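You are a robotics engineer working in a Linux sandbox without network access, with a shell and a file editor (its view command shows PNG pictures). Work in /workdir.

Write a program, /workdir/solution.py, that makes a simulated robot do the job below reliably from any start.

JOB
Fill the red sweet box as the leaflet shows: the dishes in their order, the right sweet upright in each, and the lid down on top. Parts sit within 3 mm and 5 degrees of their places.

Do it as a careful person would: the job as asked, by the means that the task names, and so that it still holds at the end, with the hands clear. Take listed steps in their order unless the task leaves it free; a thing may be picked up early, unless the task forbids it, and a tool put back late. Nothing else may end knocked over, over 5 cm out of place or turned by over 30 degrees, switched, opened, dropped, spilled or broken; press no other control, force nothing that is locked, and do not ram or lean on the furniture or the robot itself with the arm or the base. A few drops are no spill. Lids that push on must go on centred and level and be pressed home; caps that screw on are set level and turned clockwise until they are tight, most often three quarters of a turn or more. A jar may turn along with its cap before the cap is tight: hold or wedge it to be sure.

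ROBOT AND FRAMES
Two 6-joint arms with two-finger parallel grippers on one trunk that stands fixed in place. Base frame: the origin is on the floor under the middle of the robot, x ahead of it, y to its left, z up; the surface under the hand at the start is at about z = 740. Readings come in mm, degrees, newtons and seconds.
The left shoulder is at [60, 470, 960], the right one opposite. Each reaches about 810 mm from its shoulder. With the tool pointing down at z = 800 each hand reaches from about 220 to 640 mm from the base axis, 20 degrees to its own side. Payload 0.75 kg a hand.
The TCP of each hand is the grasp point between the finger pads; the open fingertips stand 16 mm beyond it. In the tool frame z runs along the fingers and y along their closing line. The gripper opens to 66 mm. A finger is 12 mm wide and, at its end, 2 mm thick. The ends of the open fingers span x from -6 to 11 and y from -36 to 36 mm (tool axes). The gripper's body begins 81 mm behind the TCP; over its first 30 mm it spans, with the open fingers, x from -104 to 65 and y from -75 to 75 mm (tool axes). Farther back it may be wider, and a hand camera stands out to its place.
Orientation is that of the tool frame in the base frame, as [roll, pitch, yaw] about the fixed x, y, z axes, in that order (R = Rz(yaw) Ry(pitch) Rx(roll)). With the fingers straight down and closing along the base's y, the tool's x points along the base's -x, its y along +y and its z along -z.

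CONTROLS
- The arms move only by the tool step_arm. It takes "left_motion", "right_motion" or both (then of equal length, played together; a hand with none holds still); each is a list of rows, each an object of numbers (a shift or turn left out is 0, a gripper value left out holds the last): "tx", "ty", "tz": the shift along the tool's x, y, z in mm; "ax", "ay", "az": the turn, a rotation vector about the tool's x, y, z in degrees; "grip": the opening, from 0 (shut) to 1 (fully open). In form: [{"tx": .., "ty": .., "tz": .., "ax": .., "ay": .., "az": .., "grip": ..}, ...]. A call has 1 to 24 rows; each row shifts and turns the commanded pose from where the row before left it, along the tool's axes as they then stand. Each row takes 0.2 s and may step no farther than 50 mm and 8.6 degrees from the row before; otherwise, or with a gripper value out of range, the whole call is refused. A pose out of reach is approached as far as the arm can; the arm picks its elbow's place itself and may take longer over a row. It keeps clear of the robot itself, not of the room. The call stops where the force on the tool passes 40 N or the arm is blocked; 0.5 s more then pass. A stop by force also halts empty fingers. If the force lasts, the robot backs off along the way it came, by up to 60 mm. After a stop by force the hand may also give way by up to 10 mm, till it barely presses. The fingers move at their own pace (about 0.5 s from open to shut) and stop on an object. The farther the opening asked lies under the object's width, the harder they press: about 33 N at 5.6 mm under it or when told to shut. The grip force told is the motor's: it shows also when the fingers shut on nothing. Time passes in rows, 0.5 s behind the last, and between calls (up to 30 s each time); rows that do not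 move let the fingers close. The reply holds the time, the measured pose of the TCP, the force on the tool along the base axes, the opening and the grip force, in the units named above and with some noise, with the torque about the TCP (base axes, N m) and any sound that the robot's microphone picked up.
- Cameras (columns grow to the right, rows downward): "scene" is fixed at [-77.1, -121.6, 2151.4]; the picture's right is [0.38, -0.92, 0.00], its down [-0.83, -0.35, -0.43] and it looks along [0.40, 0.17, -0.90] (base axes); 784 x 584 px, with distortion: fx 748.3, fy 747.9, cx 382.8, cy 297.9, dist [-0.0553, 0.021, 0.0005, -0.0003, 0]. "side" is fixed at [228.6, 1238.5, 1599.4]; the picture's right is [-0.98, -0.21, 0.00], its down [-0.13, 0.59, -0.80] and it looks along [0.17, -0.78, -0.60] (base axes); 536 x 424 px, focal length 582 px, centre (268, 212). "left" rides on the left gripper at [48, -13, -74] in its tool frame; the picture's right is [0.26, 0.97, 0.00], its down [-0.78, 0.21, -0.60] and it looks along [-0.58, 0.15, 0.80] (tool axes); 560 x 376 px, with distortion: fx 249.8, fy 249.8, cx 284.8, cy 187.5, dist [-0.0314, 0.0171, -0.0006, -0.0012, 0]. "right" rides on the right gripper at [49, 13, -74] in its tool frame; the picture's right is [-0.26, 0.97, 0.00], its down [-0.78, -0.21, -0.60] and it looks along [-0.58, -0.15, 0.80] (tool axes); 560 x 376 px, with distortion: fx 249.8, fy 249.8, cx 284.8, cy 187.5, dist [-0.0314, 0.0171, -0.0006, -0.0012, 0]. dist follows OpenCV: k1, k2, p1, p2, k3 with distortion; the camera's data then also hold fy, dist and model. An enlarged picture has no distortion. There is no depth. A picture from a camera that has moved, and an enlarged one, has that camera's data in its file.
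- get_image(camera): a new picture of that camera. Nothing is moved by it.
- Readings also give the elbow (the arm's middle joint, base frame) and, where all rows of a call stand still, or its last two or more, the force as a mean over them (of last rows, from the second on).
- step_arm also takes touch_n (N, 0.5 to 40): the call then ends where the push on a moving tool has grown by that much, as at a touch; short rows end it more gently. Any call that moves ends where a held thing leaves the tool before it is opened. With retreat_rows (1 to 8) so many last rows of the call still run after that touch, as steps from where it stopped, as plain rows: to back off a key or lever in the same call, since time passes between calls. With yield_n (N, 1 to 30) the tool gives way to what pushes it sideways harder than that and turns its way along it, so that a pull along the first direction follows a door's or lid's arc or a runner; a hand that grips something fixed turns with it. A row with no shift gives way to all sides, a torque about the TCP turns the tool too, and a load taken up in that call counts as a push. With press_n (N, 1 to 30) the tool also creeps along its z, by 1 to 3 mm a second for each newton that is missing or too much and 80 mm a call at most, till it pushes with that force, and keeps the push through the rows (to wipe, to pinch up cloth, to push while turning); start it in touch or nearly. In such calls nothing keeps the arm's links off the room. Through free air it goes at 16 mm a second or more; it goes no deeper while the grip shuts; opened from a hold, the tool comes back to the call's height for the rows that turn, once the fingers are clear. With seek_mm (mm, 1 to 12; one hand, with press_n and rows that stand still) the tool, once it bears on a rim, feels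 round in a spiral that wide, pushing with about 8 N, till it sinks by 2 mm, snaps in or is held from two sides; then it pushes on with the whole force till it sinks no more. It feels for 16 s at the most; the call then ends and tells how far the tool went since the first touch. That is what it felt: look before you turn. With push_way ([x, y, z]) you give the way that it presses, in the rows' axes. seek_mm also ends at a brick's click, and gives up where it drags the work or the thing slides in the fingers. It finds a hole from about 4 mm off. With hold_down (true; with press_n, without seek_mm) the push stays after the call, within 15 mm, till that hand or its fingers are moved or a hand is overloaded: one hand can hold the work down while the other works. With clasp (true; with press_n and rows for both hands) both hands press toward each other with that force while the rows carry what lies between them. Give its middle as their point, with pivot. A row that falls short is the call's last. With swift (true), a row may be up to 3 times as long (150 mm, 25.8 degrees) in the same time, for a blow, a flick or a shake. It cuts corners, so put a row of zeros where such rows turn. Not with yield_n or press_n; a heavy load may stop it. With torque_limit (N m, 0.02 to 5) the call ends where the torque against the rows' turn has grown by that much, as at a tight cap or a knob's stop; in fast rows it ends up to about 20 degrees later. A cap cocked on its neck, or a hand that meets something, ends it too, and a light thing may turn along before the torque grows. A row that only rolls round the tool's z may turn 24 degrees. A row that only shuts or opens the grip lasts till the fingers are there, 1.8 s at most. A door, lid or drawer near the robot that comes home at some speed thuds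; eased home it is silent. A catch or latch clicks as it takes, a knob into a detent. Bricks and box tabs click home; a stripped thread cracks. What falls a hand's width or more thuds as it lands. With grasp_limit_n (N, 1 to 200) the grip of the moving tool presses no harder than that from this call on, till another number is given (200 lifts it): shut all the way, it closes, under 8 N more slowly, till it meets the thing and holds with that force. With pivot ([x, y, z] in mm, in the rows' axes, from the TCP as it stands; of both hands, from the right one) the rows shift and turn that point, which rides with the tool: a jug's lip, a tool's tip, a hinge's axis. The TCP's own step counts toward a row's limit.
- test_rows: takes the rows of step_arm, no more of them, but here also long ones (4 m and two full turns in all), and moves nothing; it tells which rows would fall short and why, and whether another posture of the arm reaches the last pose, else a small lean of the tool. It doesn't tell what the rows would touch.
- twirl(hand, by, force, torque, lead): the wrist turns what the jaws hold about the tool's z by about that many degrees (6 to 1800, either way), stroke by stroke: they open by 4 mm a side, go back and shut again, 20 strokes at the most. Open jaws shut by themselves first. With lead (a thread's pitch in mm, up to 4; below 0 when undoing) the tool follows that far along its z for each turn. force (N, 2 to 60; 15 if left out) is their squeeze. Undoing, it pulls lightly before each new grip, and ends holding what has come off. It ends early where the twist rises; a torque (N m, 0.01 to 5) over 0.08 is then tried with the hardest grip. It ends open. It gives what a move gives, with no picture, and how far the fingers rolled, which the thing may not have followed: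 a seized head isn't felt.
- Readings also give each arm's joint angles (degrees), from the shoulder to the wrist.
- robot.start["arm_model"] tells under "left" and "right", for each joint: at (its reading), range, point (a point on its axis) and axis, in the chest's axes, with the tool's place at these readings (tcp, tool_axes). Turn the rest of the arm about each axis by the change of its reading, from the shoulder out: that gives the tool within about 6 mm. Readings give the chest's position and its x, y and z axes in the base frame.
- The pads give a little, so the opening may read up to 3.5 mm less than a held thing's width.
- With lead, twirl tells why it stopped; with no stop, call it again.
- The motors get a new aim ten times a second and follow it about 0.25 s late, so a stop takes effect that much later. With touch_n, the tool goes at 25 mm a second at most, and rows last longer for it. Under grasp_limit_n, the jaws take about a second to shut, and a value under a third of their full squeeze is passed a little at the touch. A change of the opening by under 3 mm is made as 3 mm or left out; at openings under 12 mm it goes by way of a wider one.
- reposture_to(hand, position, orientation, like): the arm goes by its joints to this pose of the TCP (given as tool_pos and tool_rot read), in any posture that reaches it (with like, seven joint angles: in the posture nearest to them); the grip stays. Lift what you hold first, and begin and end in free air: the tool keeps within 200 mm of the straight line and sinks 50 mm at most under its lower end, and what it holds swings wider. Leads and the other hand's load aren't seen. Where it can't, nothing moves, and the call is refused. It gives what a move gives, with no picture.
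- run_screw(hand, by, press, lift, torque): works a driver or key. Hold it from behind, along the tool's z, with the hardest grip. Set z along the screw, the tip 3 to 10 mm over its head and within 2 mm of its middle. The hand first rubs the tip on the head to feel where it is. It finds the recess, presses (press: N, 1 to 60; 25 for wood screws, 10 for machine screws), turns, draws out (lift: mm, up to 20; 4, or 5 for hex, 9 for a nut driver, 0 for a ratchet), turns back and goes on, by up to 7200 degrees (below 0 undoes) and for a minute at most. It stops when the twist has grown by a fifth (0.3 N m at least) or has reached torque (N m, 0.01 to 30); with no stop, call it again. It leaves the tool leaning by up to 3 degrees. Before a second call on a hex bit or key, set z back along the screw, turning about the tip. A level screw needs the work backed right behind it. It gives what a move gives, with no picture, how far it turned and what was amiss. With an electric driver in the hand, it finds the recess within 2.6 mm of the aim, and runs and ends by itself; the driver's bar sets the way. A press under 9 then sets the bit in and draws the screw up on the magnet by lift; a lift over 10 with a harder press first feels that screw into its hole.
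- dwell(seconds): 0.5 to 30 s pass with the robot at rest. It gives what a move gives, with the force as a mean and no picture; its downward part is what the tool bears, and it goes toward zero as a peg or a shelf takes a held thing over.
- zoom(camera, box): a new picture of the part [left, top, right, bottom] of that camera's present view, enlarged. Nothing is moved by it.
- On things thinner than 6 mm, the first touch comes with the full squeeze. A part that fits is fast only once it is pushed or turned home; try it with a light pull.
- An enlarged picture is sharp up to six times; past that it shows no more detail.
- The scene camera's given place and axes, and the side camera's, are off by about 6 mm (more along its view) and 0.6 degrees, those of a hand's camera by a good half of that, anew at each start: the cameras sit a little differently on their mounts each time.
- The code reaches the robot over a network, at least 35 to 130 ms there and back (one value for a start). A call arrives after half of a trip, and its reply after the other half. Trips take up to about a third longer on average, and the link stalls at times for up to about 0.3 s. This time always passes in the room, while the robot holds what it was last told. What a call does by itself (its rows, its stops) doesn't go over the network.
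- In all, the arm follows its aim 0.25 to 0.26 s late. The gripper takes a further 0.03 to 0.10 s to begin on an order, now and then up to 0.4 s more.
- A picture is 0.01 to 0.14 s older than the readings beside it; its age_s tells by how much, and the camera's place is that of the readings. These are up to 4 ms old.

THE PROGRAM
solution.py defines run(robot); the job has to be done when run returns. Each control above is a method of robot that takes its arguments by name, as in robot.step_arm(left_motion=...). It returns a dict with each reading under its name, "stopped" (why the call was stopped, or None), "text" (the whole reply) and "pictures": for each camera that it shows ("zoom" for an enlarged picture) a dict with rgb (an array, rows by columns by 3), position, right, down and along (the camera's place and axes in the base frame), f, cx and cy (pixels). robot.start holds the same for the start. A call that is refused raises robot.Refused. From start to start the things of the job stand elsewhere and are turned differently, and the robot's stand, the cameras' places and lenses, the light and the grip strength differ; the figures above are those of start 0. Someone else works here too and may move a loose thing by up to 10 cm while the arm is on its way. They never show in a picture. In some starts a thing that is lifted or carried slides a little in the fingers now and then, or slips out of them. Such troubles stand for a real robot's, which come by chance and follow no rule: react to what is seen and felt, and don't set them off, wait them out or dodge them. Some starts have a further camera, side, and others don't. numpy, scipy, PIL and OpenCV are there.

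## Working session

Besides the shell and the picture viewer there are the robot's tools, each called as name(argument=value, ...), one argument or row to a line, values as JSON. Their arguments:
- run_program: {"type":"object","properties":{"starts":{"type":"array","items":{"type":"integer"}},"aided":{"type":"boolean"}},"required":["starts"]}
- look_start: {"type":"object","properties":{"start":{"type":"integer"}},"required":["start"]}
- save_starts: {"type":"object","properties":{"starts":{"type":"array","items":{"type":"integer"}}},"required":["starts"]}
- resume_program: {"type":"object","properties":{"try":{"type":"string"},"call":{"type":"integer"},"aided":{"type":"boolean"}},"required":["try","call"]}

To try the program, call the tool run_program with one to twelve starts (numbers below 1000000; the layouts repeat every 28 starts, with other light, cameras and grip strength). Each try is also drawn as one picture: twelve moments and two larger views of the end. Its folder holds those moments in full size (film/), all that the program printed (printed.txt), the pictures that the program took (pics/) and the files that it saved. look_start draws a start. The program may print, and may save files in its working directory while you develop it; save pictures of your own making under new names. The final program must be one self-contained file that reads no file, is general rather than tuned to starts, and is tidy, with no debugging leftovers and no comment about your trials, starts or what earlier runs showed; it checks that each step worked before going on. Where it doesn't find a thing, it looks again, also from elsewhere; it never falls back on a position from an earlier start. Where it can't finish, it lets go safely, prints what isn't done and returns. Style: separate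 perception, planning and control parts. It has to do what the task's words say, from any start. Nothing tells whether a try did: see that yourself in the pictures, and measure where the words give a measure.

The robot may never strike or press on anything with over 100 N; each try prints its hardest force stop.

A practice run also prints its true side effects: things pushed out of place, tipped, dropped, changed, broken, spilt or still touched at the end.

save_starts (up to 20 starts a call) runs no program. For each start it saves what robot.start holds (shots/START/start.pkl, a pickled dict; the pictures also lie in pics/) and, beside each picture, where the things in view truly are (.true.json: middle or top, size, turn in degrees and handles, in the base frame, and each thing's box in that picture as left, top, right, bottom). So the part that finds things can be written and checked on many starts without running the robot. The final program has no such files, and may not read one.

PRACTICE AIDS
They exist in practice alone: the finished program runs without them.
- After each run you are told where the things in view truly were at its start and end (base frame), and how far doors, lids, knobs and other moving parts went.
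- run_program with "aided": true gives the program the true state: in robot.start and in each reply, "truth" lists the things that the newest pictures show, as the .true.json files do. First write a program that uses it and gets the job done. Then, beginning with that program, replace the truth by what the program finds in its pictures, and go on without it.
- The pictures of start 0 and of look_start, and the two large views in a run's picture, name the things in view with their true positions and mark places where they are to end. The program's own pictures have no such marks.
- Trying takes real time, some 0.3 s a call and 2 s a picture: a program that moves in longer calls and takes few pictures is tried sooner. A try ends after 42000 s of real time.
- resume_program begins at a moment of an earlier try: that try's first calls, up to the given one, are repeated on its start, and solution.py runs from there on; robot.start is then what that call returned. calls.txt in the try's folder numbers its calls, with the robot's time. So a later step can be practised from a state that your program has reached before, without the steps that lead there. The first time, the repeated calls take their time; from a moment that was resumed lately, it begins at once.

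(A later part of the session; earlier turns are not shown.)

```bash
cd /workdir && cat src/a_geometry.py src/b_parts.py src/c_kinematics.py
```

```text
import collections
import functools
import itertools

import cv2
import numpy as np
from scipy.spatial.transform import Rotation

# ======================================================================================
# Geometry (mm and degrees; a pose is a 4 x 4 matrix, a twist is [shift, rotation vector])
# ======================================================================================

UP = np.array([0.0, 0.0, 1.0])
norm = np.linalg.norm


def unit(v):
    v = np.asarray(v, float)
    return v / np.maximum(norm(v, axis=-1, keepdims=True), 1e-12)


def turn(vector):
    return Rotation.from_rotvec(np.asarray(vector, float), degrees=True).as_matrix()


def turn_vector(rotation):
    return Rotation.from_matrix(rotation).as_rotvec(degrees=True)


def about(axis, angle):
    """Rotation about the x (0), y (1) or z (2) axis; several angles give several."""
    c, s = np.cos(np.radians(angle)), np.sin(np.radians(angle))
    i, j = (axis + 1) % 3, (axis + 2) % 3
    rotation = np.zeros((*np.shape(angle), 3, 3))
    for row, column, value in ((axis, axis, 1), (i, i, c), (i, j, -s), (j, i, s), (j, j, c)):
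        rotation[..., row, column] = value
    return rotation


def pose(position=(0, 0, 0), rotation=None):
    result = np.eye(4)
    result[:3, 3] = position
    if rotation is not None:
        result[:3, :3] = rotation
    return result


def inverse(p):
    return pose(-p[:3, :3].T @ p[:3, 3], p[:3, :3].T)


def apply(p, points):
    """Points carried by a pose, or by each of several poses."""
    turned = np.asarray(points, float) @ np.swapaxes(p[..., :3, :3], -1, -2)
    return turned + (p[:3, 3] if p.ndim == 2 else p[..., None, :3, 3])


def shifted(p, shift):
    result = p.copy()
    result[..., :3, 3] += shift
    return result


def twisted(p, twist):
    """The pose shifted, and turned about its own origin, along its parent's axes."""
    return pose(p[:3, 3] + twist[:3], turn(twist[3:]) @ p[:3, :3])


def twist_between(a, b):
    return np.r_[b[:3, 3] - a[:3, 3], turn_vector(b[:3, :3] @ a[:3, :3].T)]


def yaw_of(p):
    return np.degrees(np.arctan2(p[1, 0] - p[0, 1], p[0, 0] + p[1, 1]))


def tilt_of(p):
    return np.degrees(np.arccos(np.clip(p[2, 2], -1, 1)))


def wrap(angle, period=360.0):
    return (angle + period / 2) % period - period / 2


def heading(angle):
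    return np.array([np.cos(np.radians(angle)), np.sin(np.radians(angle)), 0.0])


def leaning(axis):
    """The least rotation that turns the vertical into this direction."""
    return turn(unit(np.cross(UP, axis) + (1e-9, 0, 0)) * np.degrees(np.arccos(np.clip(axis[2], -1, 1))))


def sphere_points(count):
    heights = np.linspace(1, -1, count)
    return np.array([heading(137.5 * i) * np.sqrt(1 - z * z) + UP * z for i, z in enumerate(heights)])


def cross_matrix(v):
    return np.array([[0, -v[2], v[1]], [v[2], 0, -v[0]], [-v[1], v[0], 0.0]])


def square_root(cov):
    values, vectors = np.linalg.eigh(cov)
    return vectors * np.sqrt(np.maximum(values, 0))


def both_axes(rotation):
    return np.kron(np.eye(2), rotation)


def carry_twist(origin, target):
    """Matrix that restates a twist about one point as the same motion about another."""
    matrix = np.eye(6)
    matrix[:3, 3:] = -cross_matrix(np.radians(np.asarray(target) - origin))
    return matrix


# ======================================================================================
# The parts of the kit and the leaflet's recipe
# ======================================================================================

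TABLE_Z = 740.0
FANS = ("green", "yellow", "pink", "purple", "orange", "blue")  # clockwise from above
DISHES = ("white",) + FANS
DISH_OF = {"mooncake": "white", "taro": "yellow", "tea": "pink", "sesame": "blue",
           "foil": "green", "peach": "purple", "almond": "orange"}
SWEETS = tuple(DISH_OF)
STEPS = DISHES + SWEETS + ("lid",)
BALLS = ("sesame", "foil", "peach")

SLOT_RADIUS = 62.4
BOX_FLOOR = 5.0
BOX_FLANGE = 8.8
DISH_FLOOR = 3.7
DISH_WALL = 3.2
BOARD_TOP = 6.0
KNOB_RADIUS = 11.0
KNOB_MIDDLE = 53.0
PINCH = np.array([3.2, 0.0, 14.0])  # where the fingers meet first, in the tool frame

# An edge shows in outline only (o) or always (=); it may be brighter outside (+) or inside (-, ~).
MARKS = {"o": (0, 0.0), "=": (1, 0.0), "+": (1, 0.75), "-": (1, -0.75), "~": (1, -0.35)}


class Outline:
    """A convex polygon, given by the directions and distances of its sides."""

    def __init__(self, directions, distances):
        self.normals = np.array([heading(a) for a in directions])
        self.distances = np.zeros(len(self.normals)) + distances

    def corners(self, inset=0.0, z=0.0):
        n, d = self.normals[:, :2], self.distances - inset
        return np.array([[*np.linalg.solve([n[i - 1], n[i]], [d[i - 1], d[i]]), z]
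                         for i in range(len(n))])

    def sides(self, points):
        return points @ self.normals.T - self.distances

    def distance(self, points):
        return self.sides(points).max(-1)


def hexagon(apothem):
    return Outline(range(30, 360, 60), apothem)


def circle(radius):
    return Outline(range(0, 360, 30), radius)


def rectangle(x0, x1, y0, y1):
    return Outline((0, 90, 180, 270), (x1, y1, -x0, -y0))


class Edges:
    """Short straight pieces of edge. The sign tells how surely the side to a piece's right,
    seen from above, is the brighter (above zero) or the darker one."""

    def __init__(self, ends, signs=0.0):
        self.ends = np.reshape(ends, (-1, 2, 3))
        self.signs = np.zeros(len(self.ends)) + signs
        self.middles = self.ends.mean(1)

    @classmethod
    def joined(cls, parts):
        return cls(np.vstack([part.ends for part in parts]), np.hstack([part.signs for part in parts]))

    def __len__(self):
        return len(self.ends)

    def __getitem__(self, choice):
        return Edges(self.ends[choice], self.signs[choice])

    def moved(self, place):
        return Edges(apply(place, self.ends), self.signs)


class Shape:
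    """Faces that hide things, edge pieces that show in pictures, prisms that are in the way."""

    symmetry = 360.0  # the turn that leaves it the same; 0 for round things
    waist = 0.0       # height of its origin over its base
    lean = 0.0        # how it stands on the table
    piece = 9.0       # length of its edge pieces
    roughness = 0.45  # how far its true edges stray from them

    def __init__(self):
        self.faces = np.zeros((0, 3, 3))
        self.pieces = np.zeros((0, 4, 3))  # the two ends, the normals of the two faces
        self.marks = np.zeros((0, 2))      # whether it always shows, its sign
        self.prisms = []                   # outline, top, thickness of the wall

    @property
    def outline(self):
        return self.prisms[0][0]

    @property
    def top(self):
        return self.prisms[0][1]

    def radius(self):
        return norm(self.outline.corners(), axis=1).max()

    def rim(self):
        """Points round its base."""
        corners = self.outline.corners(z=-self.waist)
        shares = np.arange(0, 1, min(1, 20 / self.radius))[:, None, None]
        return (corners * shares + np.roll(corners, 1, 0) * (1 - shares)).reshape(-1, 3)

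    def add_edge(self, a, b, normals, mark):
        points = np.linspace(a, b, 1 + max(1, round(norm(b - a) / self.piece)))
        self.pieces = np.r_[self.pieces, [(*ends, *normals) for ends in itertools.pairwise(points)]]
        self.marks = np.r_[self.marks, [MARKS[mark]] * (len(points) - 1)]

    def add_bands(self, rings, marks, closed=True, capped=True, corners=False):
        """Joins rings of points by faces; each ring has a mark, or a dot if it never shows."""
        rings = np.array(rings, float)
        count = rings.shape[1]
        sides = range(count if closed else count - 1)
        normals = np.zeros((len(rings) + 1, count, 3))
        normals[0], normals[-1] = -UP, UP if capped else -UP
        faces = []
        for j, i in itertools.product(range(len(rings) - 1), sides):
            (a, b), (d, c) = rings[j:j + 2, [i, (i + 1) % count]]
            normals[j + 1, i] = unit(np.cross(c - a, d - b))
            faces += [(a, b, c), (a, c, d)]
        if capped:
            faces += [rings[j, [0, i, i + 1]] for j in (0, -1) for i in range(1, count - 1)]
        self.faces = np.r_[self.faces, faces]
        for (j, mark), i in itertools.product(enumerate(marks), sides):
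            if mark != ".":
                self.add_edge(*rings[j, [i, (i + 1) % count]], normals[j:j + 2, i], mark)
        for i in sides if corners else ():
            self.add_edge(*rings[-2:, i], normals[-2, [i - 1, i]], "o")

    def edges(self, eye):
        """The edge pieces that face the eye."""
        one, other = np.einsum("nkj,nj->kn", self.pieces[:, 2:], eye - self.pieces[:, 0]) > 0
        return Edges(self.pieces[:, :2], self.marks[:, 1])[(one != other) | (one & (self.marks[:, 0] > 0))]

    def distance(self, points):
        """Distance of points from the shape, below zero inside it."""
        result = np.inf
        for outline, top, wall in self.prisms:
            side = outline.distance(points)
            up = np.maximum(points[..., 2] - top, -self.waist - points[..., 2])
            side = np.maximum(side, -side - wall)
            outside = np.hypot(np.maximum(side, 0), np.maximum(up, 0))
            result = np.minimum(result, outside + np.minimum(np.maximum(side, up), 0))
        return result

    def standing(self, x, y, yaw=0.0):
        return pose((x, y, TABLE_Z + self.waist), about(2, yaw) @ about(1, -self.lean))


class Box(Shape):
    symmetry = 60.0

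    def __init__(self):
        super().__init__()
        profile = ((101, 0), (101.2, BOX_FLANGE), (96.3, BOX_FLANGE), (96.3, 15), (95.2, 16),
                   (93, 16), (92.1, 15), (92.3, 4.5))
        self.add_bands([hexagon(a).corners(z=z) for a, z in profile], "o=.=o+++")
        hub, rim = hexagon(31).corners(), hexagon(93).corners()
        rib = ((1.6, 4.5), (1.6, 8.45), (0, 11), (-1.6, 8.45), (-1.6, 4.5))
        for i in range(6):
            for ends in (np.array([hub[i - 1], hub[i]]), np.array([hub[i], rim[i]])):
                across = unit(np.cross(ends[1] - ends[0], UP))
                self.add_bands([ends + across * w + UP * z for w, z in rib], ".-o+.", False, False)
        self.prisms = [(hexagon(96.5), 16, 4.2), (hexagon(101), BOX_FLANGE, 8),
                       (hexagon(101), BOX_FLOOR, np.inf)]


class Dish(Shape):
    def __init__(self, outline, symmetry):
        super().__init__()
        self.symmetry = symmetry
        profile = ((1.5, 0), (0.2, 1.5), (0, 25.2), (DISH_WALL, 25.2), (3.0, 5.6), (4.85, 3.4))
        self.add_bands([outline.corners(inset, z) for inset, z in profile], "..~+==")
        self.prisms = [(outline, 25.6, DISH_WALL), (outline, DISH_FLOOR, np.inf)]


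class Lid(Shape):
    symmetry = 60.0

    def __init__(self):
        super().__init__()
        profile = ((101, 0), (101, 35.6), (99, 37.9), (81.3, 37.9), (78, 37.9), (78, 35.9))
        self.add_bands([hexagon(a).corners(z=z) for a, z in profile], "ooo==.", capped=False)
        spoke = ((1.85, 35.9), (1.85, 37.4), (-1.85, 37.4), (-1.85, 35.9))
        for angle in range(0, 360, 60):
            ends, across = np.outer((20, 86), heading(angle)), heading(angle - 90)
            self.add_bands([ends + across * w + UP * z for w, z in spoke], "oooo", False, False)
        self.add_bands([circle(r).corners(z=z) for r, z in ((16, 36), (KNOB_RADIUS, 60))], "..")
        self.prisms = [(hexagon(101), 37.9, np.inf), (circle(KNOB_RADIUS), 61, np.inf)]


class Sheet(Shape):
    piece = 20.0

    def __init__(self, outline, top, lean=0.0):
        super().__init__()
        self.lean = lean
        self.add_bands([outline.corners(z=z) for z in (0, top)], "o=")
        self.prisms = [(outline, top, np.inf)]


class Sweet(Shape):
    """A round sweet; its origin lies at the height where it is gripped."""

    symmetry = 0.0
    roughness = 0.7
    OUTLINE_PIECES = 24

    def __init__(self, profile, waist):
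        super().__init__()
        self.waist, self.foot = waist, profile[0][0]
        self.width = 2 * max(r for r, _ in profile)
        self.skin = np.array([heading(a) * r + UP * (z - waist)
                              for r, z in profile for a in range(0, 360, 10)])
        self.add_bands([circle(r).corners(1.2, z - waist) for r, z in profile], "." * len(profile))
        self.prisms = [(circle(self.width / 2), profile[-1][1] - waist, np.inf)]

    def add_ring(self, radius, z, count):
        ring = [heading(a) * radius + UP * z for a in np.linspace(0, 360, count + 1)]
        for a, b in itertools.pairwise(ring):
            self.add_edge(a, b, (UP * z, UP * z), "=")

    def lying(self, position, rotation, ground=TABLE_Z):
        return pose((*position[:2], ground - (self.skin @ rotation[2]).min()), rotation)

    def edges(self, eye):
        along = unit(-eye)
        right = unit(np.cross(along, (0.31, 0.95, 0.0)))
        rays = self.skin - eye
        flat = rays @ np.c_[right, np.cross(along, right)] / (rays @ along)[:, None]
        hull = cv2.convexHull((flat * norm(eye)).astype(np.float32), returnPoints=False)[:, 0]
        hull = np.r_[hull, hull[0]]
        run = np.r_[0, np.cumsum(norm(np.diff(flat[hull], axis=0), axis=1))]
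        marks = np.linspace(0, run[-1], self.OUTLINE_PIECES + 1)
        points = np.array([np.interp(marks, run, c) for c in self.skin[hull].T]).T
        return Edges.joined([Edges(np.stack([points[:-1], points[1:]], 1)), super().edges(eye)])


class Cake(Sweet):
    """A drum with two rings moulded into its top."""

    def __init__(self, radius, height):
        super().__init__(((radius - 0.3, 0), (radius, height - 2.2), (0.72 * radius, height - 0.8)), height / 2)
        self.add_ring(0.71 * radius, self.top, 10)
        self.add_ring(0.31 * radius, self.top, 6)


class Ball(Sweet):
    """A ball with a flat foot, so far below its middle."""

    def __init__(self, radius, waist, *tip):
        angles = np.linspace(-np.arcsin(waist / radius), 0.9, 8)
        super().__init__([*zip(radius * np.cos(angles), waist + radius * np.sin(angles)), *tip], waist)
        self.add_ring(self.foot, -waist, 12)


class Fingers(Shape):
    """The two fingers in the tool frame, drawn fatter by a margin."""

    SECTIONS = ((-27, 30, 3, 24, -66), (-27, 30, 3, 24, -50),
                (-13, 14.8, 2.45, 13.5, -16), (-1.8, 8.3, -0.4, 1.4, 16))

    def __init__(self, opening, margin=0.0):
        super().__init__()
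        for side in (-1, 1):
            rings = []
            for x0, x1, y0, y1, z in self.SECTIONS + margin * np.array([-1, 1, -1, 1, 1]):
                y0, y1 = side * (opening / 2 + y0), side * (opening / 2 + y1)
                rings.append([(x0, y0, z), (x1, y0, z), (x1, y1, z), (x0, y1, z)][::side])
            self.add_bands(rings, "...o", corners=True)


FAN_DISH = Dish(Outline((90, 210, 270, 330), (29.1, 28.95, 29.1, 28.95)), 360.0)
SHAPES = {
    "box": Box(),
    "lid": Lid(),
    "board": Sheet(rectangle(-27.5, 27.5, -230, 230), BOARD_TOP),
    "leaflet": Sheet(rectangle(3, 300, -210, 210), 1.0, lean=58.0),
    "white": Dish(hexagon(28.95), 60.0),
    **{colour: FAN_DISH for colour in FANS},
    "mooncake": Cake(16.6, 19),
    "taro": Cake(15.6, 18),
    "tea": Cake(15.7, 18),
    "almond": Cake(15.7, 17),
    "sesame": Ball(15.0, 11.3, (6.5, 24.8), (3, 26)),
    "foil": Ball(14.8, 7.7, (5, 20.5)),
    "peach": Ball(15.8, 10.3, (6, 25.3), (1.5, 28)),
}
TABLE_ROUND_BOARD = rectangle(-70, 630, -400, 800)
WORK_AREA = (170.0, 890.0, -660.0, 800.0)


def slot_pose(slot):
    """Where a fan dish sits in the box; the slots count clockwise."""
    angle = 90 - 60 * slot
    return pose(heading(angle) * SLOT_RADIUS + UP * BOX_FLOOR, about(2, angle - 90))


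def resting_sweet(sweet, position, board):
    """How a sweet rests there: on the table, on the board or leaning on the board's edge."""
    sides = SHAPES["board"].outline.sides(apply(inverse(board), position))
    beyond = sides.max()
    if beyond < 1.5 or beyond > sweet.foot + 0.5:
        return shifted(sweet.standing(*position[:2]), UP * BOARD_TOP * (beyond < 1.5))
    outward = board[:3, :3] @ SHAPES["board"].outline.normals[sides.argmax()]
    tilt = 0.0
    for _ in range(5):
        tilt = np.arctan2(BOARD_TOP, beyond - sweet.waist * np.sin(tilt) + sweet.foot * np.cos(tilt))
    height = TABLE_Z + sweet.foot * np.sin(tilt) + sweet.waist * np.cos(tilt)
    return pose((*position[:2], height), turn(np.degrees(tilt) * np.cross(UP, outward)))


# ======================================================================================
# Kinematics of the arms
# ======================================================================================

HANDS = ("left", "right")
SHOULDER = {"left": np.array([60.0, 470.0, 960.0]), "right": np.array([60.0, -470.0, 960.0])}
DECK_FRONT, DECK_TOP, PEDESTAL_RADIUS = 180.0, 825.0, 130.0
JOINT_LOW = np.array([-110.0, -70.0, 30.0, -100.0, 18.0, -165.0])
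JOINT_HIGH = np.array([110.0, 66.0, 165.0, 100.0, 118.0, 165.0])
UPPER_ARM = np.array([60.0, 0.0, 300.0])
CRANK = np.degrees(np.arctan2(UPPER_ARM[0], UPPER_ARM[2]))
FOREARM = 300.0
TOOL = pose((199.5, 0.0, 0.0), about(1, 90))
LINKS = (((0, 0, 0), 2, 0), ((0, 0, 0), 1, 0), (UPPER_ARM, 1, -90),  # offset, axis, zero
         ((FOREARM, 0, 0), 0, 0), ((0, 0, 0), 1, 0), ((0, 0, 0), 0, 0))


def forward(joints):
    """The tool's pose from the shoulder, and a point and the axis of each joint."""
    place, points, axes = np.eye(4), [], []
    for (offset, axis, zero), angle in zip(LINKS, joints):
        place = place @ pose(offset, about(axis, angle + zero))
        points.append(place[:3, 3])
        axes.append(place[:3, axis])
    return place @ TOOL, np.array(points), np.array(axes)


def joint_slopes(tool, points, axes):
    """The tool's twist for a degree of each joint."""
    return np.c_[np.radians(np.cross(axes, tool[:3, 3] - points)), axes].T


def backward(tool):
    """The joints for a pose (or several) from the shoulder; too far, the arm is straight."""
    x, y, z = (tool[..., :3, 3] - tool[..., :3, 2] * TOOL[0, 3]).T
    upper, span = norm(UPPER_ARM), np.sqrt(x * x + y * y + z * z)
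    cosines = ((upper ** 2 + span ** 2 - FOREARM ** 2) / (2 * upper * span),
               (FOREARM ** 2 + span ** 2 - upper ** 2) / (2 * FOREARM * span))
    at_shoulder, at_wrist = np.degrees(np.arccos(np.clip(cosines, -1, 1)))
    waist, rise = np.degrees(np.arctan2((y, z), (x, np.hypot(x, y))))
    forearm = about(2, waist) @ about(1, at_wrist - rise)
    w = (TOOL[:3, :3] @ np.swapaxes(tool[..., :3, :3], -1, -2) @ forearm).T
    wrist = np.degrees(np.arctan2((w[1, 0], np.hypot(w[0, 1], w[0, 2]), w[0, 1]),
                                  (-w[2, 0], w[0, 0], w[0, 2])))
    return np.array([waist, 90 - rise - at_shoulder - CRANK, at_shoulder + at_wrist + CRANK, *wrist]).T


def gravity_torques(joints):
    """What the arm's own weight does to each joint, in N m."""
    _, shoulder, elbow, roll, bend, _ = np.radians(joints).T
    level, steep = np.sin(shoulder + elbow), -np.cos(shoulder + elbow)
    at_elbow = 3.4 * level + 0.63 * (level * np.cos(bend) - steep * np.cos(roll) * np.sin(bend))
    return np.array([0 * roll, at_elbow + 6.1 * np.sin(shoulder + np.radians(CRANK)), at_elbow,
                     -0.63 * level * np.sin(roll) * np.sin(bend),
                     0.63 * (level * np.cos(roll) * np.cos(bend) - steep * np.sin(bend)), 0 * roll]).T


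def beyond_robot(points):
    """How far points are from the robot's deck and from the pedestals of its arms."""
    pedestals = [norm((points - shoulder)[..., :2], axis=-1) - PEDESTAL_RADIUS for shoulder in SHOULDER.values()]
    return np.min([np.maximum(points[..., 0] - DECK_FRONT, points[..., 2] - DECK_TOP), *pedestals], axis=0)


def told_tool_pose(readings, hand):
    roll, pitch, yaw = readings[hand + "_tool_rot"]
    return pose(readings[hand + "_tool_pos"], about(2, yaw) @ about(1, pitch) @ about(0, roll))


def told_joints(readings, hand):
    return backward(shifted(told_tool_pose(readings, hand), -SHOULDER[hand]))
```

```bash
cd /workdir && cat src/d_vision.py src/e_world.py
```

```text
# ======================================================================================
# Perception: fitting shapes to the edges in one picture
# ======================================================================================

EDGE_DIRECTIONS = 12
CLEAR_STEP = 0.11  # the relative change of colour over a slack that counts as half an edge


def hidden(eye, points, faces):
    """Which points lie behind one of the triangles, seen from the eye."""
    if not len(faces) or not len(points):
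        return np.zeros(len(points), bool)
    a, b, c = (faces - eye).transpose(1, 0, 2)
    rays = points - eye
    volume = np.einsum("ij,ij->i", a, np.cross(b, c))
    u, v, w = (rays @ (np.cross(p, q) * np.sign(volume)[:, None]).T
               for p, q in ((a, b), (b, c), (c, a)))
    behind = (u + v + w) * (1 - 0.6 / norm(rays, axis=1))[:, None] > np.abs(volume)
    return ((u >= 0) & (v >= 0) & (w >= 0) & behind).any(1)


class View:
    """A picture without distortion. Points are given in its camera's frame."""

    def __init__(self, picture):
        self.rgb, self.f = picture["rgb"], picture["f"]
        self.centre = np.array([picture["cx"], picture["cy"]])
        self.size = np.array(self.rgb.shape[1::-1])
        self.lens = np.array([[self.f, 0, self.centre[0]], [0, self.f, self.centre[1]], [0, 0, 1]])
        if picture.get("dist") is not None:
            real = self.lens.copy()
            real[1, 1] = picture["fy"]
            self.rgb = cv2.remap(
                self.rgb, *cv2.initUndistortRectifyMap(real, np.array(picture["dist"]), None,
                                                       self.lens, self.size, cv2.CV_32FC1),
                cv2.INTER_CUBIC, borderMode=cv2.BORDER_REPLICATE)
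        axes = np.c_[picture["right"], picture["down"], picture["along"]]
        self.told_pose = pose(picture["position"], Rotation.from_matrix(axes).as_matrix())
        self.smooth = cv2.GaussianBlur(self.rgb.astype(np.float32), (0, 0), 0.6) + 25
        self.log = np.log(self.smooth)

    def pixels(self, points):
        return points[..., :2] / np.maximum(points[..., 2:], 1) * self.f + self.centre

    def shows(self, points, margin=4):
        pixels = self.pixels(points)
        return (points[..., 2] > 20) & ((pixels > margin) & (pixels < self.size - 1 - margin)).all(-1)

    def directions(self, edges):
        """The class of each edge piece's normal in the picture."""
        run = np.diff(self.pixels(edges.ends), axis=1)[:, 0]
        share = np.arctan2(run[:, 1], run[:, 0]) / np.pi + 0.5
        return np.round(share * EDGE_DIRECTIONS).astype(int) % EDGE_DIRECTIONS

    def edge_distance(self):
        """For each class of direction, how far each pixel is from such an edge."""
        smooth = cv2.GaussianBlur(self.log, (0, 0), 0.7)
        gx, gy = cv2.Sobel(smooth, -1, 1, 0), cv2.Sobel(smooth, -1, 0, 1)
        xx, yy, xy = (gx * gx).sum(2), (gy * gy).sum(2), (gx * gy).sum(2)
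        angle, strength = 0.5 * np.arctan2(2 * xy, xx - yy), np.sqrt(xx + yy) * 250
        edges = cv2.Canny((strength * np.cos(angle)).astype(np.int16),
                          (strength * np.sin(angle)).astype(np.int16), 60, 130, L2gradient=True) > 0
        step = np.pi / EDGE_DIRECTIONS
        blank = [~edges | (np.abs(wrap(angle - k * step, np.pi)) > 1.1 * step)
                 for k in range(EDGE_DIRECTIONS)]
        return np.stack([cv2.distanceTransform(b.astype(np.uint8), cv2.DIST_L2, 3).clip(0, 99)
                         for b in blank])

    def steps_across(self, edges, reach, slack):
        """Looks so many slacks (of so many pixels) across each piece: gives its normal, and the
        offsets and weights of the clearest steps in colour."""
        a, b = self.pixels(edges.ends).transpose(1, 0, 2)
        normal = unit(b - a)[:, ::-1] * (-1, 1)
        across, along = np.arange(-reach - 1, reach + 1.01, 0.5), np.linspace(0.08, 0.92, 9)
        grid = (a[:, None, None] + along[:, None, None] * (b - a)[:, None, None]
                + across[:, None] * normal[:, None, None] * slack)
        colours = cv2.remap(self.smooth, grid.astype(np.float32).reshape(len(a), -1, 2), None,
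                            cv2.INTER_LINEAR, borderMode=cv2.BORDER_REPLICATE)
        profile = colours.reshape(*grid.shape[:3], 3).mean(1)
        steps = profile[:, 2:] - profile[:, :-2]
        slope, contrast = norm(steps, axis=2), norm(steps / profile[:, 1:-1], axis=2)[:, 1:-1]
        before, here, after = slope[:, :-2], slope[:, 1:-1], slope[:, 2:]
        offsets = across[2:-2] + np.clip(0.25 * (before - after) / np.minimum(before - 2 * here + after, -1e-9), -1, 1)
        weights = ((here > before) & (here >= after)) / (1 + (CLEAR_STEP / (contrast + 1e-6)) ** 2)
        weights *= 1 - np.maximum(-np.sign(steps[:, 1:-1, 0]) * edges.signs[:, None], 0)
        best = np.arange(len(a))[:, None], np.argsort(-weights, axis=1)[:, :2 + int(reach / 2)]
        return normal, offsets[best], weights[best]

    def colours_within(self, points):
        mask = np.zeros(self.rgb.shape[:2], np.uint8)
        cv2.fillConvexPoly(mask, cv2.convexHull(self.pixels(points).round().astype(np.int32)), 1)
        return self.log[mask > 0]


def visible_edges(view, shape, place, blockers=()):
    """The shape's edge pieces that the picture should show, with the shape at this place in
    the camera's frame and these triangles in the way."""
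    edges = shape.edges(inverse(place)[:3, 3])
    points = apply(place, edges.middles)
    keep = view.shows(points)
    for faces in (apply(place, shape.faces), *blockers):
        keep[keep] = ~hidden(np.zeros(3), points[keep], faces)
    return edges[keep]


def pixel_spread(view, edges, place, spread):
    """How many pixels the edges may be off, if the place is unsure by these twists (columns)."""
    points = edges.middles[::max(1, len(edges) // 20)]
    there = view.pixels(apply(place, points))
    moved = [view.pixels(apply(twisted(place, twist), points)) - there for twist in spread.T]
    return np.sqrt(np.square(moved).sum((0, 2)).mean())


def search_place(view, edges, place, spread, crowd=700, rounds=9):
    """The place, within some multiples of the spread, where the edges match best."""
    random = np.random.default_rng(0)
    edges = edges[::1 + len(edges) // 160]
    classes = view.directions(edges.moved(place))
    arms = (edges.middles @ place[:3, :3].T).astype(np.float32)
    trials = np.r_[np.zeros((1, spread.shape[1])), random.normal(size=(4 * crowd, spread.shape[1]))]
    for _ in range(rounds):
        twists = trials @ spread.T
        pixels = view.pixels(arms @ turn(twists[:, 3:]).transpose(0, 2, 1).astype(np.float32)
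                             + (place[:3, 3] + twists[:, None, :3]).astype(np.float32))
        slack = np.clip(np.sqrt(pixels[:200].var(0).sum(1).mean()) / 4, 1.2, 10)
        columns, rows = np.clip(pixels + 0.5, 0, view.size - 1).astype(int).transpose(2, 0, 1)
        scores = np.exp(-0.5 * (view.edge_distance[classes, rows, columns] / slack) ** 2).mean(1)
        elite = trials[np.argsort(0.002 * (trials ** 2).sum(1) - scores)[:40]]
        parent, one, other = random.integers(0, len(elite), (3, crowd))
        steps = (elite[one] - elite[other]) * random.uniform(0.1, 0.7, (crowd, 1))
        trials = np.r_[elite, elite[parent // random.integers(1, 4, crowd)] + steps]
    return twisted(place, spread @ trials[0])


def match_steps(slopes, offsets, weights, states, widths):
    """Draws each state to where its pieces lie on steps; gives the states, and for each
    piece its miss and how well it matches."""
    squares = np.einsum("ni,nj->nij", slopes, slopes).reshape(len(slopes), -1)
    size = slopes.shape[1]
    for width in (*widths, None):
        misses = offsets - (states @ slopes.T).astype(np.float32)[..., None]
        matches = weights / (1 + (misses / (width or widths[-1])) ** 2) ** 2
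        best = matches.argmax(2)[..., None]
        misses, matches = (np.take_along_axis(values, best, 2)[..., 0] for values in (misses, matches))
        if width:
            pull = matches * 2 / width ** 2
            states = states + np.linalg.solve((pull @ squares).reshape(-1, size, size) + np.eye(size),
                                              ((pull * misses) @ slopes - states)[..., None])[..., 0]
    return states, misses, matches


class Fit:
    """A shape's place refined on the picture's edges, from many starts within the spread.
    Its score is the share of the pieces that lie on an edge; slopes and misses are the weighted
    equations for a further twist; rivals are the twists to places that match nearly as well."""

    STARTS = np.random.default_rng(0).normal(size=(150, 6)) * np.linspace(0, 1.3, 150)[:, None]

    def __init__(self, view, edges, place, spread, roughness=Shape.roughness):
        self.view, self.edges, self.place = view, edges, place
        self.slack = max(1.0, roughness * view.f / np.median(apply(place, edges.middles)[:, 2]))
        doubt = pixel_spread(view, edges, place, spread) / self.slack
        if doubt > 9:
            self.place = place = search_place(view, edges, place, spread)
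            spread, doubt = square_root(np.linalg.inv(np.linalg.inv(spread @ spread.T + 1e-4 * np.eye(6)) + np.eye(6) / 4)), 5
        slopes, offsets, weights = self.look(3 + 1.7 * doubt)
        states, _, matches = match_steps(slopes @ spread, offsets, weights, self.STARTS, (3, 2.2, 1.7, 1.5, 1.5))
        merits = matches.mean(1) - 0.006 * (states ** 2).sum(1)
        state, odds = states[merits.argmax()], np.exp((merits - merits.max()) / 0.02)
        self.rivals = spread @ (states - state).T * np.sqrt(odds / odds.sum())
        self.place = twisted(place, spread @ state)
        slopes, offsets, weights = self.look(3.5)
        (state,), (misses,), (matches,) = match_steps(
            slopes @ spread, offsets + (slopes @ spread @ state)[:, None], weights, state[None], (1.5,) * 3)
        self.place = twisted(place, spread @ state)
        trust = np.sqrt(2 * matches)
        self.slopes, self.misses, self.score = slopes * trust[:, None], misses * trust, matches.mean()

    def look(self, reach):
        """The steps across the pieces, and how far a twist moves the pieces, in slacks."""
        edges = self.edges.moved(self.place)
        normal, offsets, weights = self.view.steps_across(edges, reach, self.slack)
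        points = edges.middles
        pull = np.c_[normal, -(normal * points[:, :2]).sum(1) / points[:, 2]] * self.view.f / points[:, 2:]
        slopes = np.c_[pull, np.radians(np.cross(points - self.place[:3, 3], pull))]
        return slopes / self.slack, np.float32(offsets), np.float32(weights)


def sweep_table(view, camera, shape, yaws, step, area):
    """Tries the shape all over an area (x0, x1, y0, y1) of the table. Gives the places that
    match better than their surroundings, the best first."""
    x0, x1, y0, y1 = area
    grid = int((y1 - y0) / step) + 1, int((x1 - x0) / step) + 1
    to_camera = inverse(camera)
    scale = view.f / (camera[2, 3] - TABLE_Z)
    near = np.exp(-0.5 * (view.edge_distance / max(1.0, 0.7 * step * scale)) ** 2)
    near = [n - 0.7 * cv2.blur(n, (int(30 * scale),) * 2) for n in near]
    strides = view.lens @ to_camera[:3, [1, 0]] * step
    scores = np.zeros((len(yaws), *grid[::-1]), np.float32)
    for score, yaw in zip(scores, yaws):
        typical = to_camera @ shape.standing((x0 + x1) / 2, (y0 + y1) / 2, yaw)
        edges = shape.edges(inverse(typical)[:3, 3])
        keep = np.flatnonzero(~hidden(inverse(typical)[:3, 3], edges.middles, shape.faces))
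        keep = keep[np.linspace(0, len(keep) - 1, min(len(keep), 48)).astype(int)]
        classes = view.directions(edges.moved(typical))
        corners = apply(to_camera @ shape.standing(x0, y0, yaw), edges.middles) @ view.lens.T
        for i in keep:
            score += cv2.warpPerspective(near[classes[i]], np.c_[strides, corners[i]], grid,
                                         flags=cv2.INTER_NEAREST | cv2.WARP_INVERSE_MAP) / len(keep)
    best = scores.max(0)
    window = np.ones((int(min(shape.radius, 60) / step) | 1,) * 2, np.uint8)
    peaks = np.argwhere((best == cv2.dilate(best, window)) & (best > 0.2))
    return [shape.standing(x0 + i * step, y0 + j * step, yaws[scores[:, i, j].argmax()])
            for i, j in sorted(peaks, key=lambda peak: -best[tuple(peak)])]


# ======================================================================================
# Perception: one Kalman filter over a tree of frames (arms, cameras and things)
# ======================================================================================

DRIFT = np.array([0.7, 0.7, 0.7, 0.3, 0.3, 0.3])  # what the arm's error model leaves over
DRIFT_RANGE = 60.0                                # joint travel over which that changes
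TOPPLED = 42.0                                    # the tilt from which a sweet is off its foot


class Setback(Exception):
    """A step did not work out; the job goes on from what is seen next."""


class Frames(dict):
    def __missing__(self, name):
        raise Setback(f"{name} has been lost from sight")


class Rigid:
    def __init__(self, local):
        self.local = local

    def state(self):
        return self.local, np.eye(6)

    def correct(self, change):
        self.local = twisted(self.local, change)


class Linkage:
    """An arm whose true joint angles differ from the readings with posture and load."""

    SIGMAS = np.r_[[1.6] * 6, [0.9] * 12, 0.0, 0.2, 0.5, 1.0, 1.0, 0.0]

    def __init__(self):
        self.joints = np.zeros(6)
        self.weights = np.zeros((4, 6))

    @staticmethod
    def features(joints):
        angles = np.radians(joints)
        return np.stack([np.ones_like(angles), np.sin(angles), np.cos(angles),
                         gravity_torques(joints)], -2)

    def errors(self, joints):
        return (self.features(joints) * self.weights).sum(-2)

    def state(self):
        chain = forward(self.joints + self.errors(self.joints))
        return chain[0], np.tile(joint_slopes(*chain), 4) * self.features(self.joints).ravel()

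    def correct(self, change):
        self.weights = self.weights + change.reshape(4, 6)

    @property
    def local(self):
        return self.tool_at(self.joints)

    def tool_at(self, joints):
        return forward(joints + self.errors(joints))[0]

    def joints_for(self, tool):
        joints = true = backward(tool)
        for _ in range(3):
            joints = true - self.errors(joints)
        return joints


class World:
    def __init__(self):
        self.nodes, self.parents, self.spans = Frames(), Frames(), {}
        self.table = None
        self.examined = set()
        self.cov = np.zeros((0, 0))
        self.openings = {}
        for hand in HANDS:
            self.put(hand + " shoulder", None, pose(SHOULDER[hand]), (3, 3, 3, 0.3, 0.3, 0.3))
            self.add(hand + " arm", hand + " shoulder", Linkage(), Linkage.SIGMAS)
            self.put(hand + " wrist", hand + " arm", pose(), (2, 2, 2, 0.7, 0.7, 0.7))
            self.put(hand, hand + " wrist", pose(), DRIFT)

    @property
    def things(self):
        return [name for name in SHAPES if name in self.nodes]

    def children(self, parent):
        return [name for name in self.things if self.parents[name] == parent]

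    def add(self, name, parent, node, sigmas):
        if name not in self.spans:
            self.spans[name] = slice(len(self.cov), len(self.cov) + len(sigmas))
            self.cov = np.pad(self.cov, (0, len(sigmas)))
        self.nodes[name], self.parents[name] = node, parent
        self.cov[self.spans[name]] = self.cov[:, self.spans[name]] = 0
        self.loosen(name, sigmas)

    def put(self, name, parent, local, sigmas):
        self.add(name, parent, Rigid(local), sigmas)

    def forget(self, name):
        for child in self.children(name):
            self.forget(child)
        self.nodes.pop(name, None)
        self.examined.discard(name)

    def loosen(self, name, sigmas):
        self.cov[self.spans[name], self.spans[name]] += np.diag(np.square(sigmas))

    def freedom(self, name):
        """The twists (columns) by which a thing typically strays when it is nudged."""
        if self.parents[name] in HANDS:
            turns = (0, 0, 0) if name in BALLS else (0.4, 3, 0.2)
            return carry_twist(PINCH, self.nodes[name].local[:3, 3]) * (1, 0.15, 1, *turns)
        if name in SWEETS:
            return np.diag((1, 1, 0.3, 0, 0, 0) if name in BALLS else (1, 1, 0.3, 1, 1, 0))
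        rocks = 1.0 if self.parents[name] else 0.0 if name in ("box", "board") else 0.2
        return np.diag(np.r_[1, 1, rocks, np.array((rocks, rocks, 1)) * 60 / SHAPES[name].radius])

    def nudge(self, name, size):
        freedom = self.freedom(name) * size
        self.cov[self.spans[name], self.spans[name]] += freedom @ freedom.T

    def pin(self, name, local, sigmas):
        """Takes in that a thing has about this pose in its parent's frame."""
        place, slopes = self.relation(name, self.parents[name])
        self.update(slopes, twist_between(place, local), np.diag(np.square(sigmas)))

    def is_firm(self, name):
        return self.cov.diagonal()[self.spans[name]].max() < 0.7

    def read(self, readings):
        for hand in HANDS:
            joints = told_joints(readings, hand)
            kept = np.exp(-norm(joints - self.joints(hand)) / DRIFT_RANGE)
            self.nodes[hand + " arm"].joints = joints
            self.openings[hand] = readings[hand + "_opening"]
            self.nodes[hand].correct((kept - 1) * twist_between(pose(), self.nodes[hand].local))
            self.cov[self.spans[hand]] *= kept
            self.cov[:, self.spans[hand]] *= kept
            self.loosen(hand, DRIFT * np.sqrt(1 - kept ** 2))

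    def frame(self, name):
        """A frame's pose in the base frame, and its twist for each unit of the state."""
        if name is None:
            return pose(), np.zeros((6, len(self.cov)))
        outer, slopes = self.frame(self.parents[name])
        local, own = self.nodes[name].state()
        place = outer @ local
        slopes = carry_twist(outer[:3, 3], place[:3, 3]) @ slopes
        slopes[:, self.spans[name]] += both_axes(outer[:3, :3]) @ own
        return place, slopes

    def relation(self, name, seen_from):
        (place, slopes), (outer, outer_slopes) = self.frame(name), self.frame(seen_from)
        slopes = slopes - carry_twist(outer[:3, 3], place[:3, 3]) @ outer_slopes
        return inverse(outer) @ place, both_axes(outer[:3, :3].T) @ slopes

    def place(self, name, seen_from=None):
        place = pose() if name is None else self.place(self.parents[name]) @ self.nodes[name].local
        return place if seen_from is None else inverse(self.place(seen_from)) @ place

    def update(self, slopes, misses, noise, gate=np.inf):
        """Takes in a measurement, unless it is more surprising than the gate allows."""
        total = slopes @ self.cov @ slopes.T + noise
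        if misses @ np.linalg.solve(total, misses) > gate:
            return False
        gain = np.linalg.solve(total, slopes @ self.cov).T
        self.cov -= gain @ total @ gain.T
        self.cov = (self.cov + self.cov.T) / 2
        for name, node in self.nodes.items():
            node.correct(gain[self.spans[name]] @ misses)
        return True

    def joints(self, hand):
        return self.nodes[hand + " arm"].joints

    def arm_parts(self, hand):
        return (self.nodes[hand + " shoulder"].local, self.nodes[hand + " arm"],
                self.nodes[hand + " wrist"].local @ self.nodes[hand].local)

    def tool_at(self, hand, joints):
        shoulder, arm, wrist = self.arm_parts(hand)
        return shoulder @ arm.tool_at(joints) @ wrist

    def joints_for(self, hand, tool):
        """The joint readings at which the tool truly has this pose."""
        shoulder, arm, wrist = self.arm_parts(hand)
        return arm.joints_for(inverse(shoulder) @ tool @ inverse(wrist))

    def joints_within_reach(self, hand, tool):
        """The joints for this pose, or for one nearer to the shoulder if it is too far."""
        inward = unit((SHOULDER[hand] - tool[:3, 3]) * (1, 1, 0))
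        for pull in range(0, 300, 2):
            joints = self.joints_for(hand, shifted(tool, inward * pull))
            if joints[2] > JOINT_LOW[2] - 6:
                break
        return joints

    def obstacles(self, *besides):
        return [name for name in self.things if name not in besides and self.parents[name] not in HANDS]

    def clearance(self, points, names):
        """How far each point is from the table, the robot and these things, up to 40 mm."""
        result = np.minimum(points[..., 2] - TABLE_Z, beyond_robot(points)).clip(max=40.0)
        for name in names:
            shape, place = SHAPES[name], self.place(name)
            near = np.hypot(points[..., 0] - place[0, 3], points[..., 1] - place[1, 3]) < shape.radius + 40
            result[near] = np.minimum(result[near], shape.distance(apply(inverse(place), points[near])))
        return result

    def beyond_outline(self, name, points):
        """How far points are from a thing, seen from above."""
        if name not in self.nodes:
            return np.full(points.shape[:-1], np.inf)
        place = self.place(name)
        return SHAPES[name].outline.distance((points - place[:3, 3]) @ about(2, yaw_of(place)))

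    def beyond_table(self, points):
        if self.table is None:
            return rectangle(*WORK_AREA).distance(points)
        return TABLE_ROUND_BOARD.distance(apply(inverse(self.table), points))

    def resting(self, name, place):
        """The parent and the pose of a thing that rests at this spot."""
        shape, spot = SHAPES[name], place[:3, 3]
        standing = shape.standing(*spot[:2], yaw_of(place))
        if name != "box" and "box" in self.nodes and self.beyond_outline("box", spot) < -10:
            if name == "lid":
                return "box", shifted(standing, UP * BOX_FLANGE)
            return "box", shifted(standing, UP * (BOX_FLOOR + DISH_FLOOR * (name in SWEETS)))
        if name in SWEETS and "board" in self.nodes:
            return None, resting_sweet(shape, spot, self.place("board"))
        return None, standing

    def settle(self, name, place, doubt):
        """Notes a thing as resting about at this place."""
        parent, rest = self.resting(name, place)
        rim = apply(rest, SHAPES[name].rim)
        gap = min([self.beyond_outline(other, rim).min() for other in self.obstacles(name)], default=99)
        height, rock = 0.15, 0.1
        if name == "leaflet" or gap < 2 and name not in ("box", "board"):
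            height = rock = min(doubt, 5.0)
        sigmas = np.array([doubt, doubt, height, rock, rock, 2.0])
        if name in SWEETS:
            sigmas *= (1, 1, 0.4, name not in BALLS, name not in BALLS, 0)
        self.put(name, parent, inverse(self.place(parent)) @ rest, sigmas)

    def note_axis(self, name, axes, merits):
        """Notes how a sweet rests, from the merits of the directions that its axis may have."""
        place, toppled = self.place(name), axes[:, 2] < np.cos(np.radians(TOPPLED))
        self.settle(name, place, 2.0)
        perched = place[2, 3] - self.place(name)[2, 3] > 5
        if perched or merits[toppled].max() > merits[~toppled].max() + 3:
            odds = np.exp(merits - merits.max()) * (axes @ axes[merits.argmax()] > 0.85)
            place = pose(place[:3, 3], leaning(unit(odds @ axes)))
            parent = self.parents[name]
            self.put(name, parent, inverse(self.place(parent)) @ place, (2, 2, 2, 0, 0, 0))

    def rests_unsurely(self, name):
        rocks = self.cov.diagonal()[self.spans[name]][2:5].max() > 1
        return name not in self.examined and (rocks or name in SWEETS)
```

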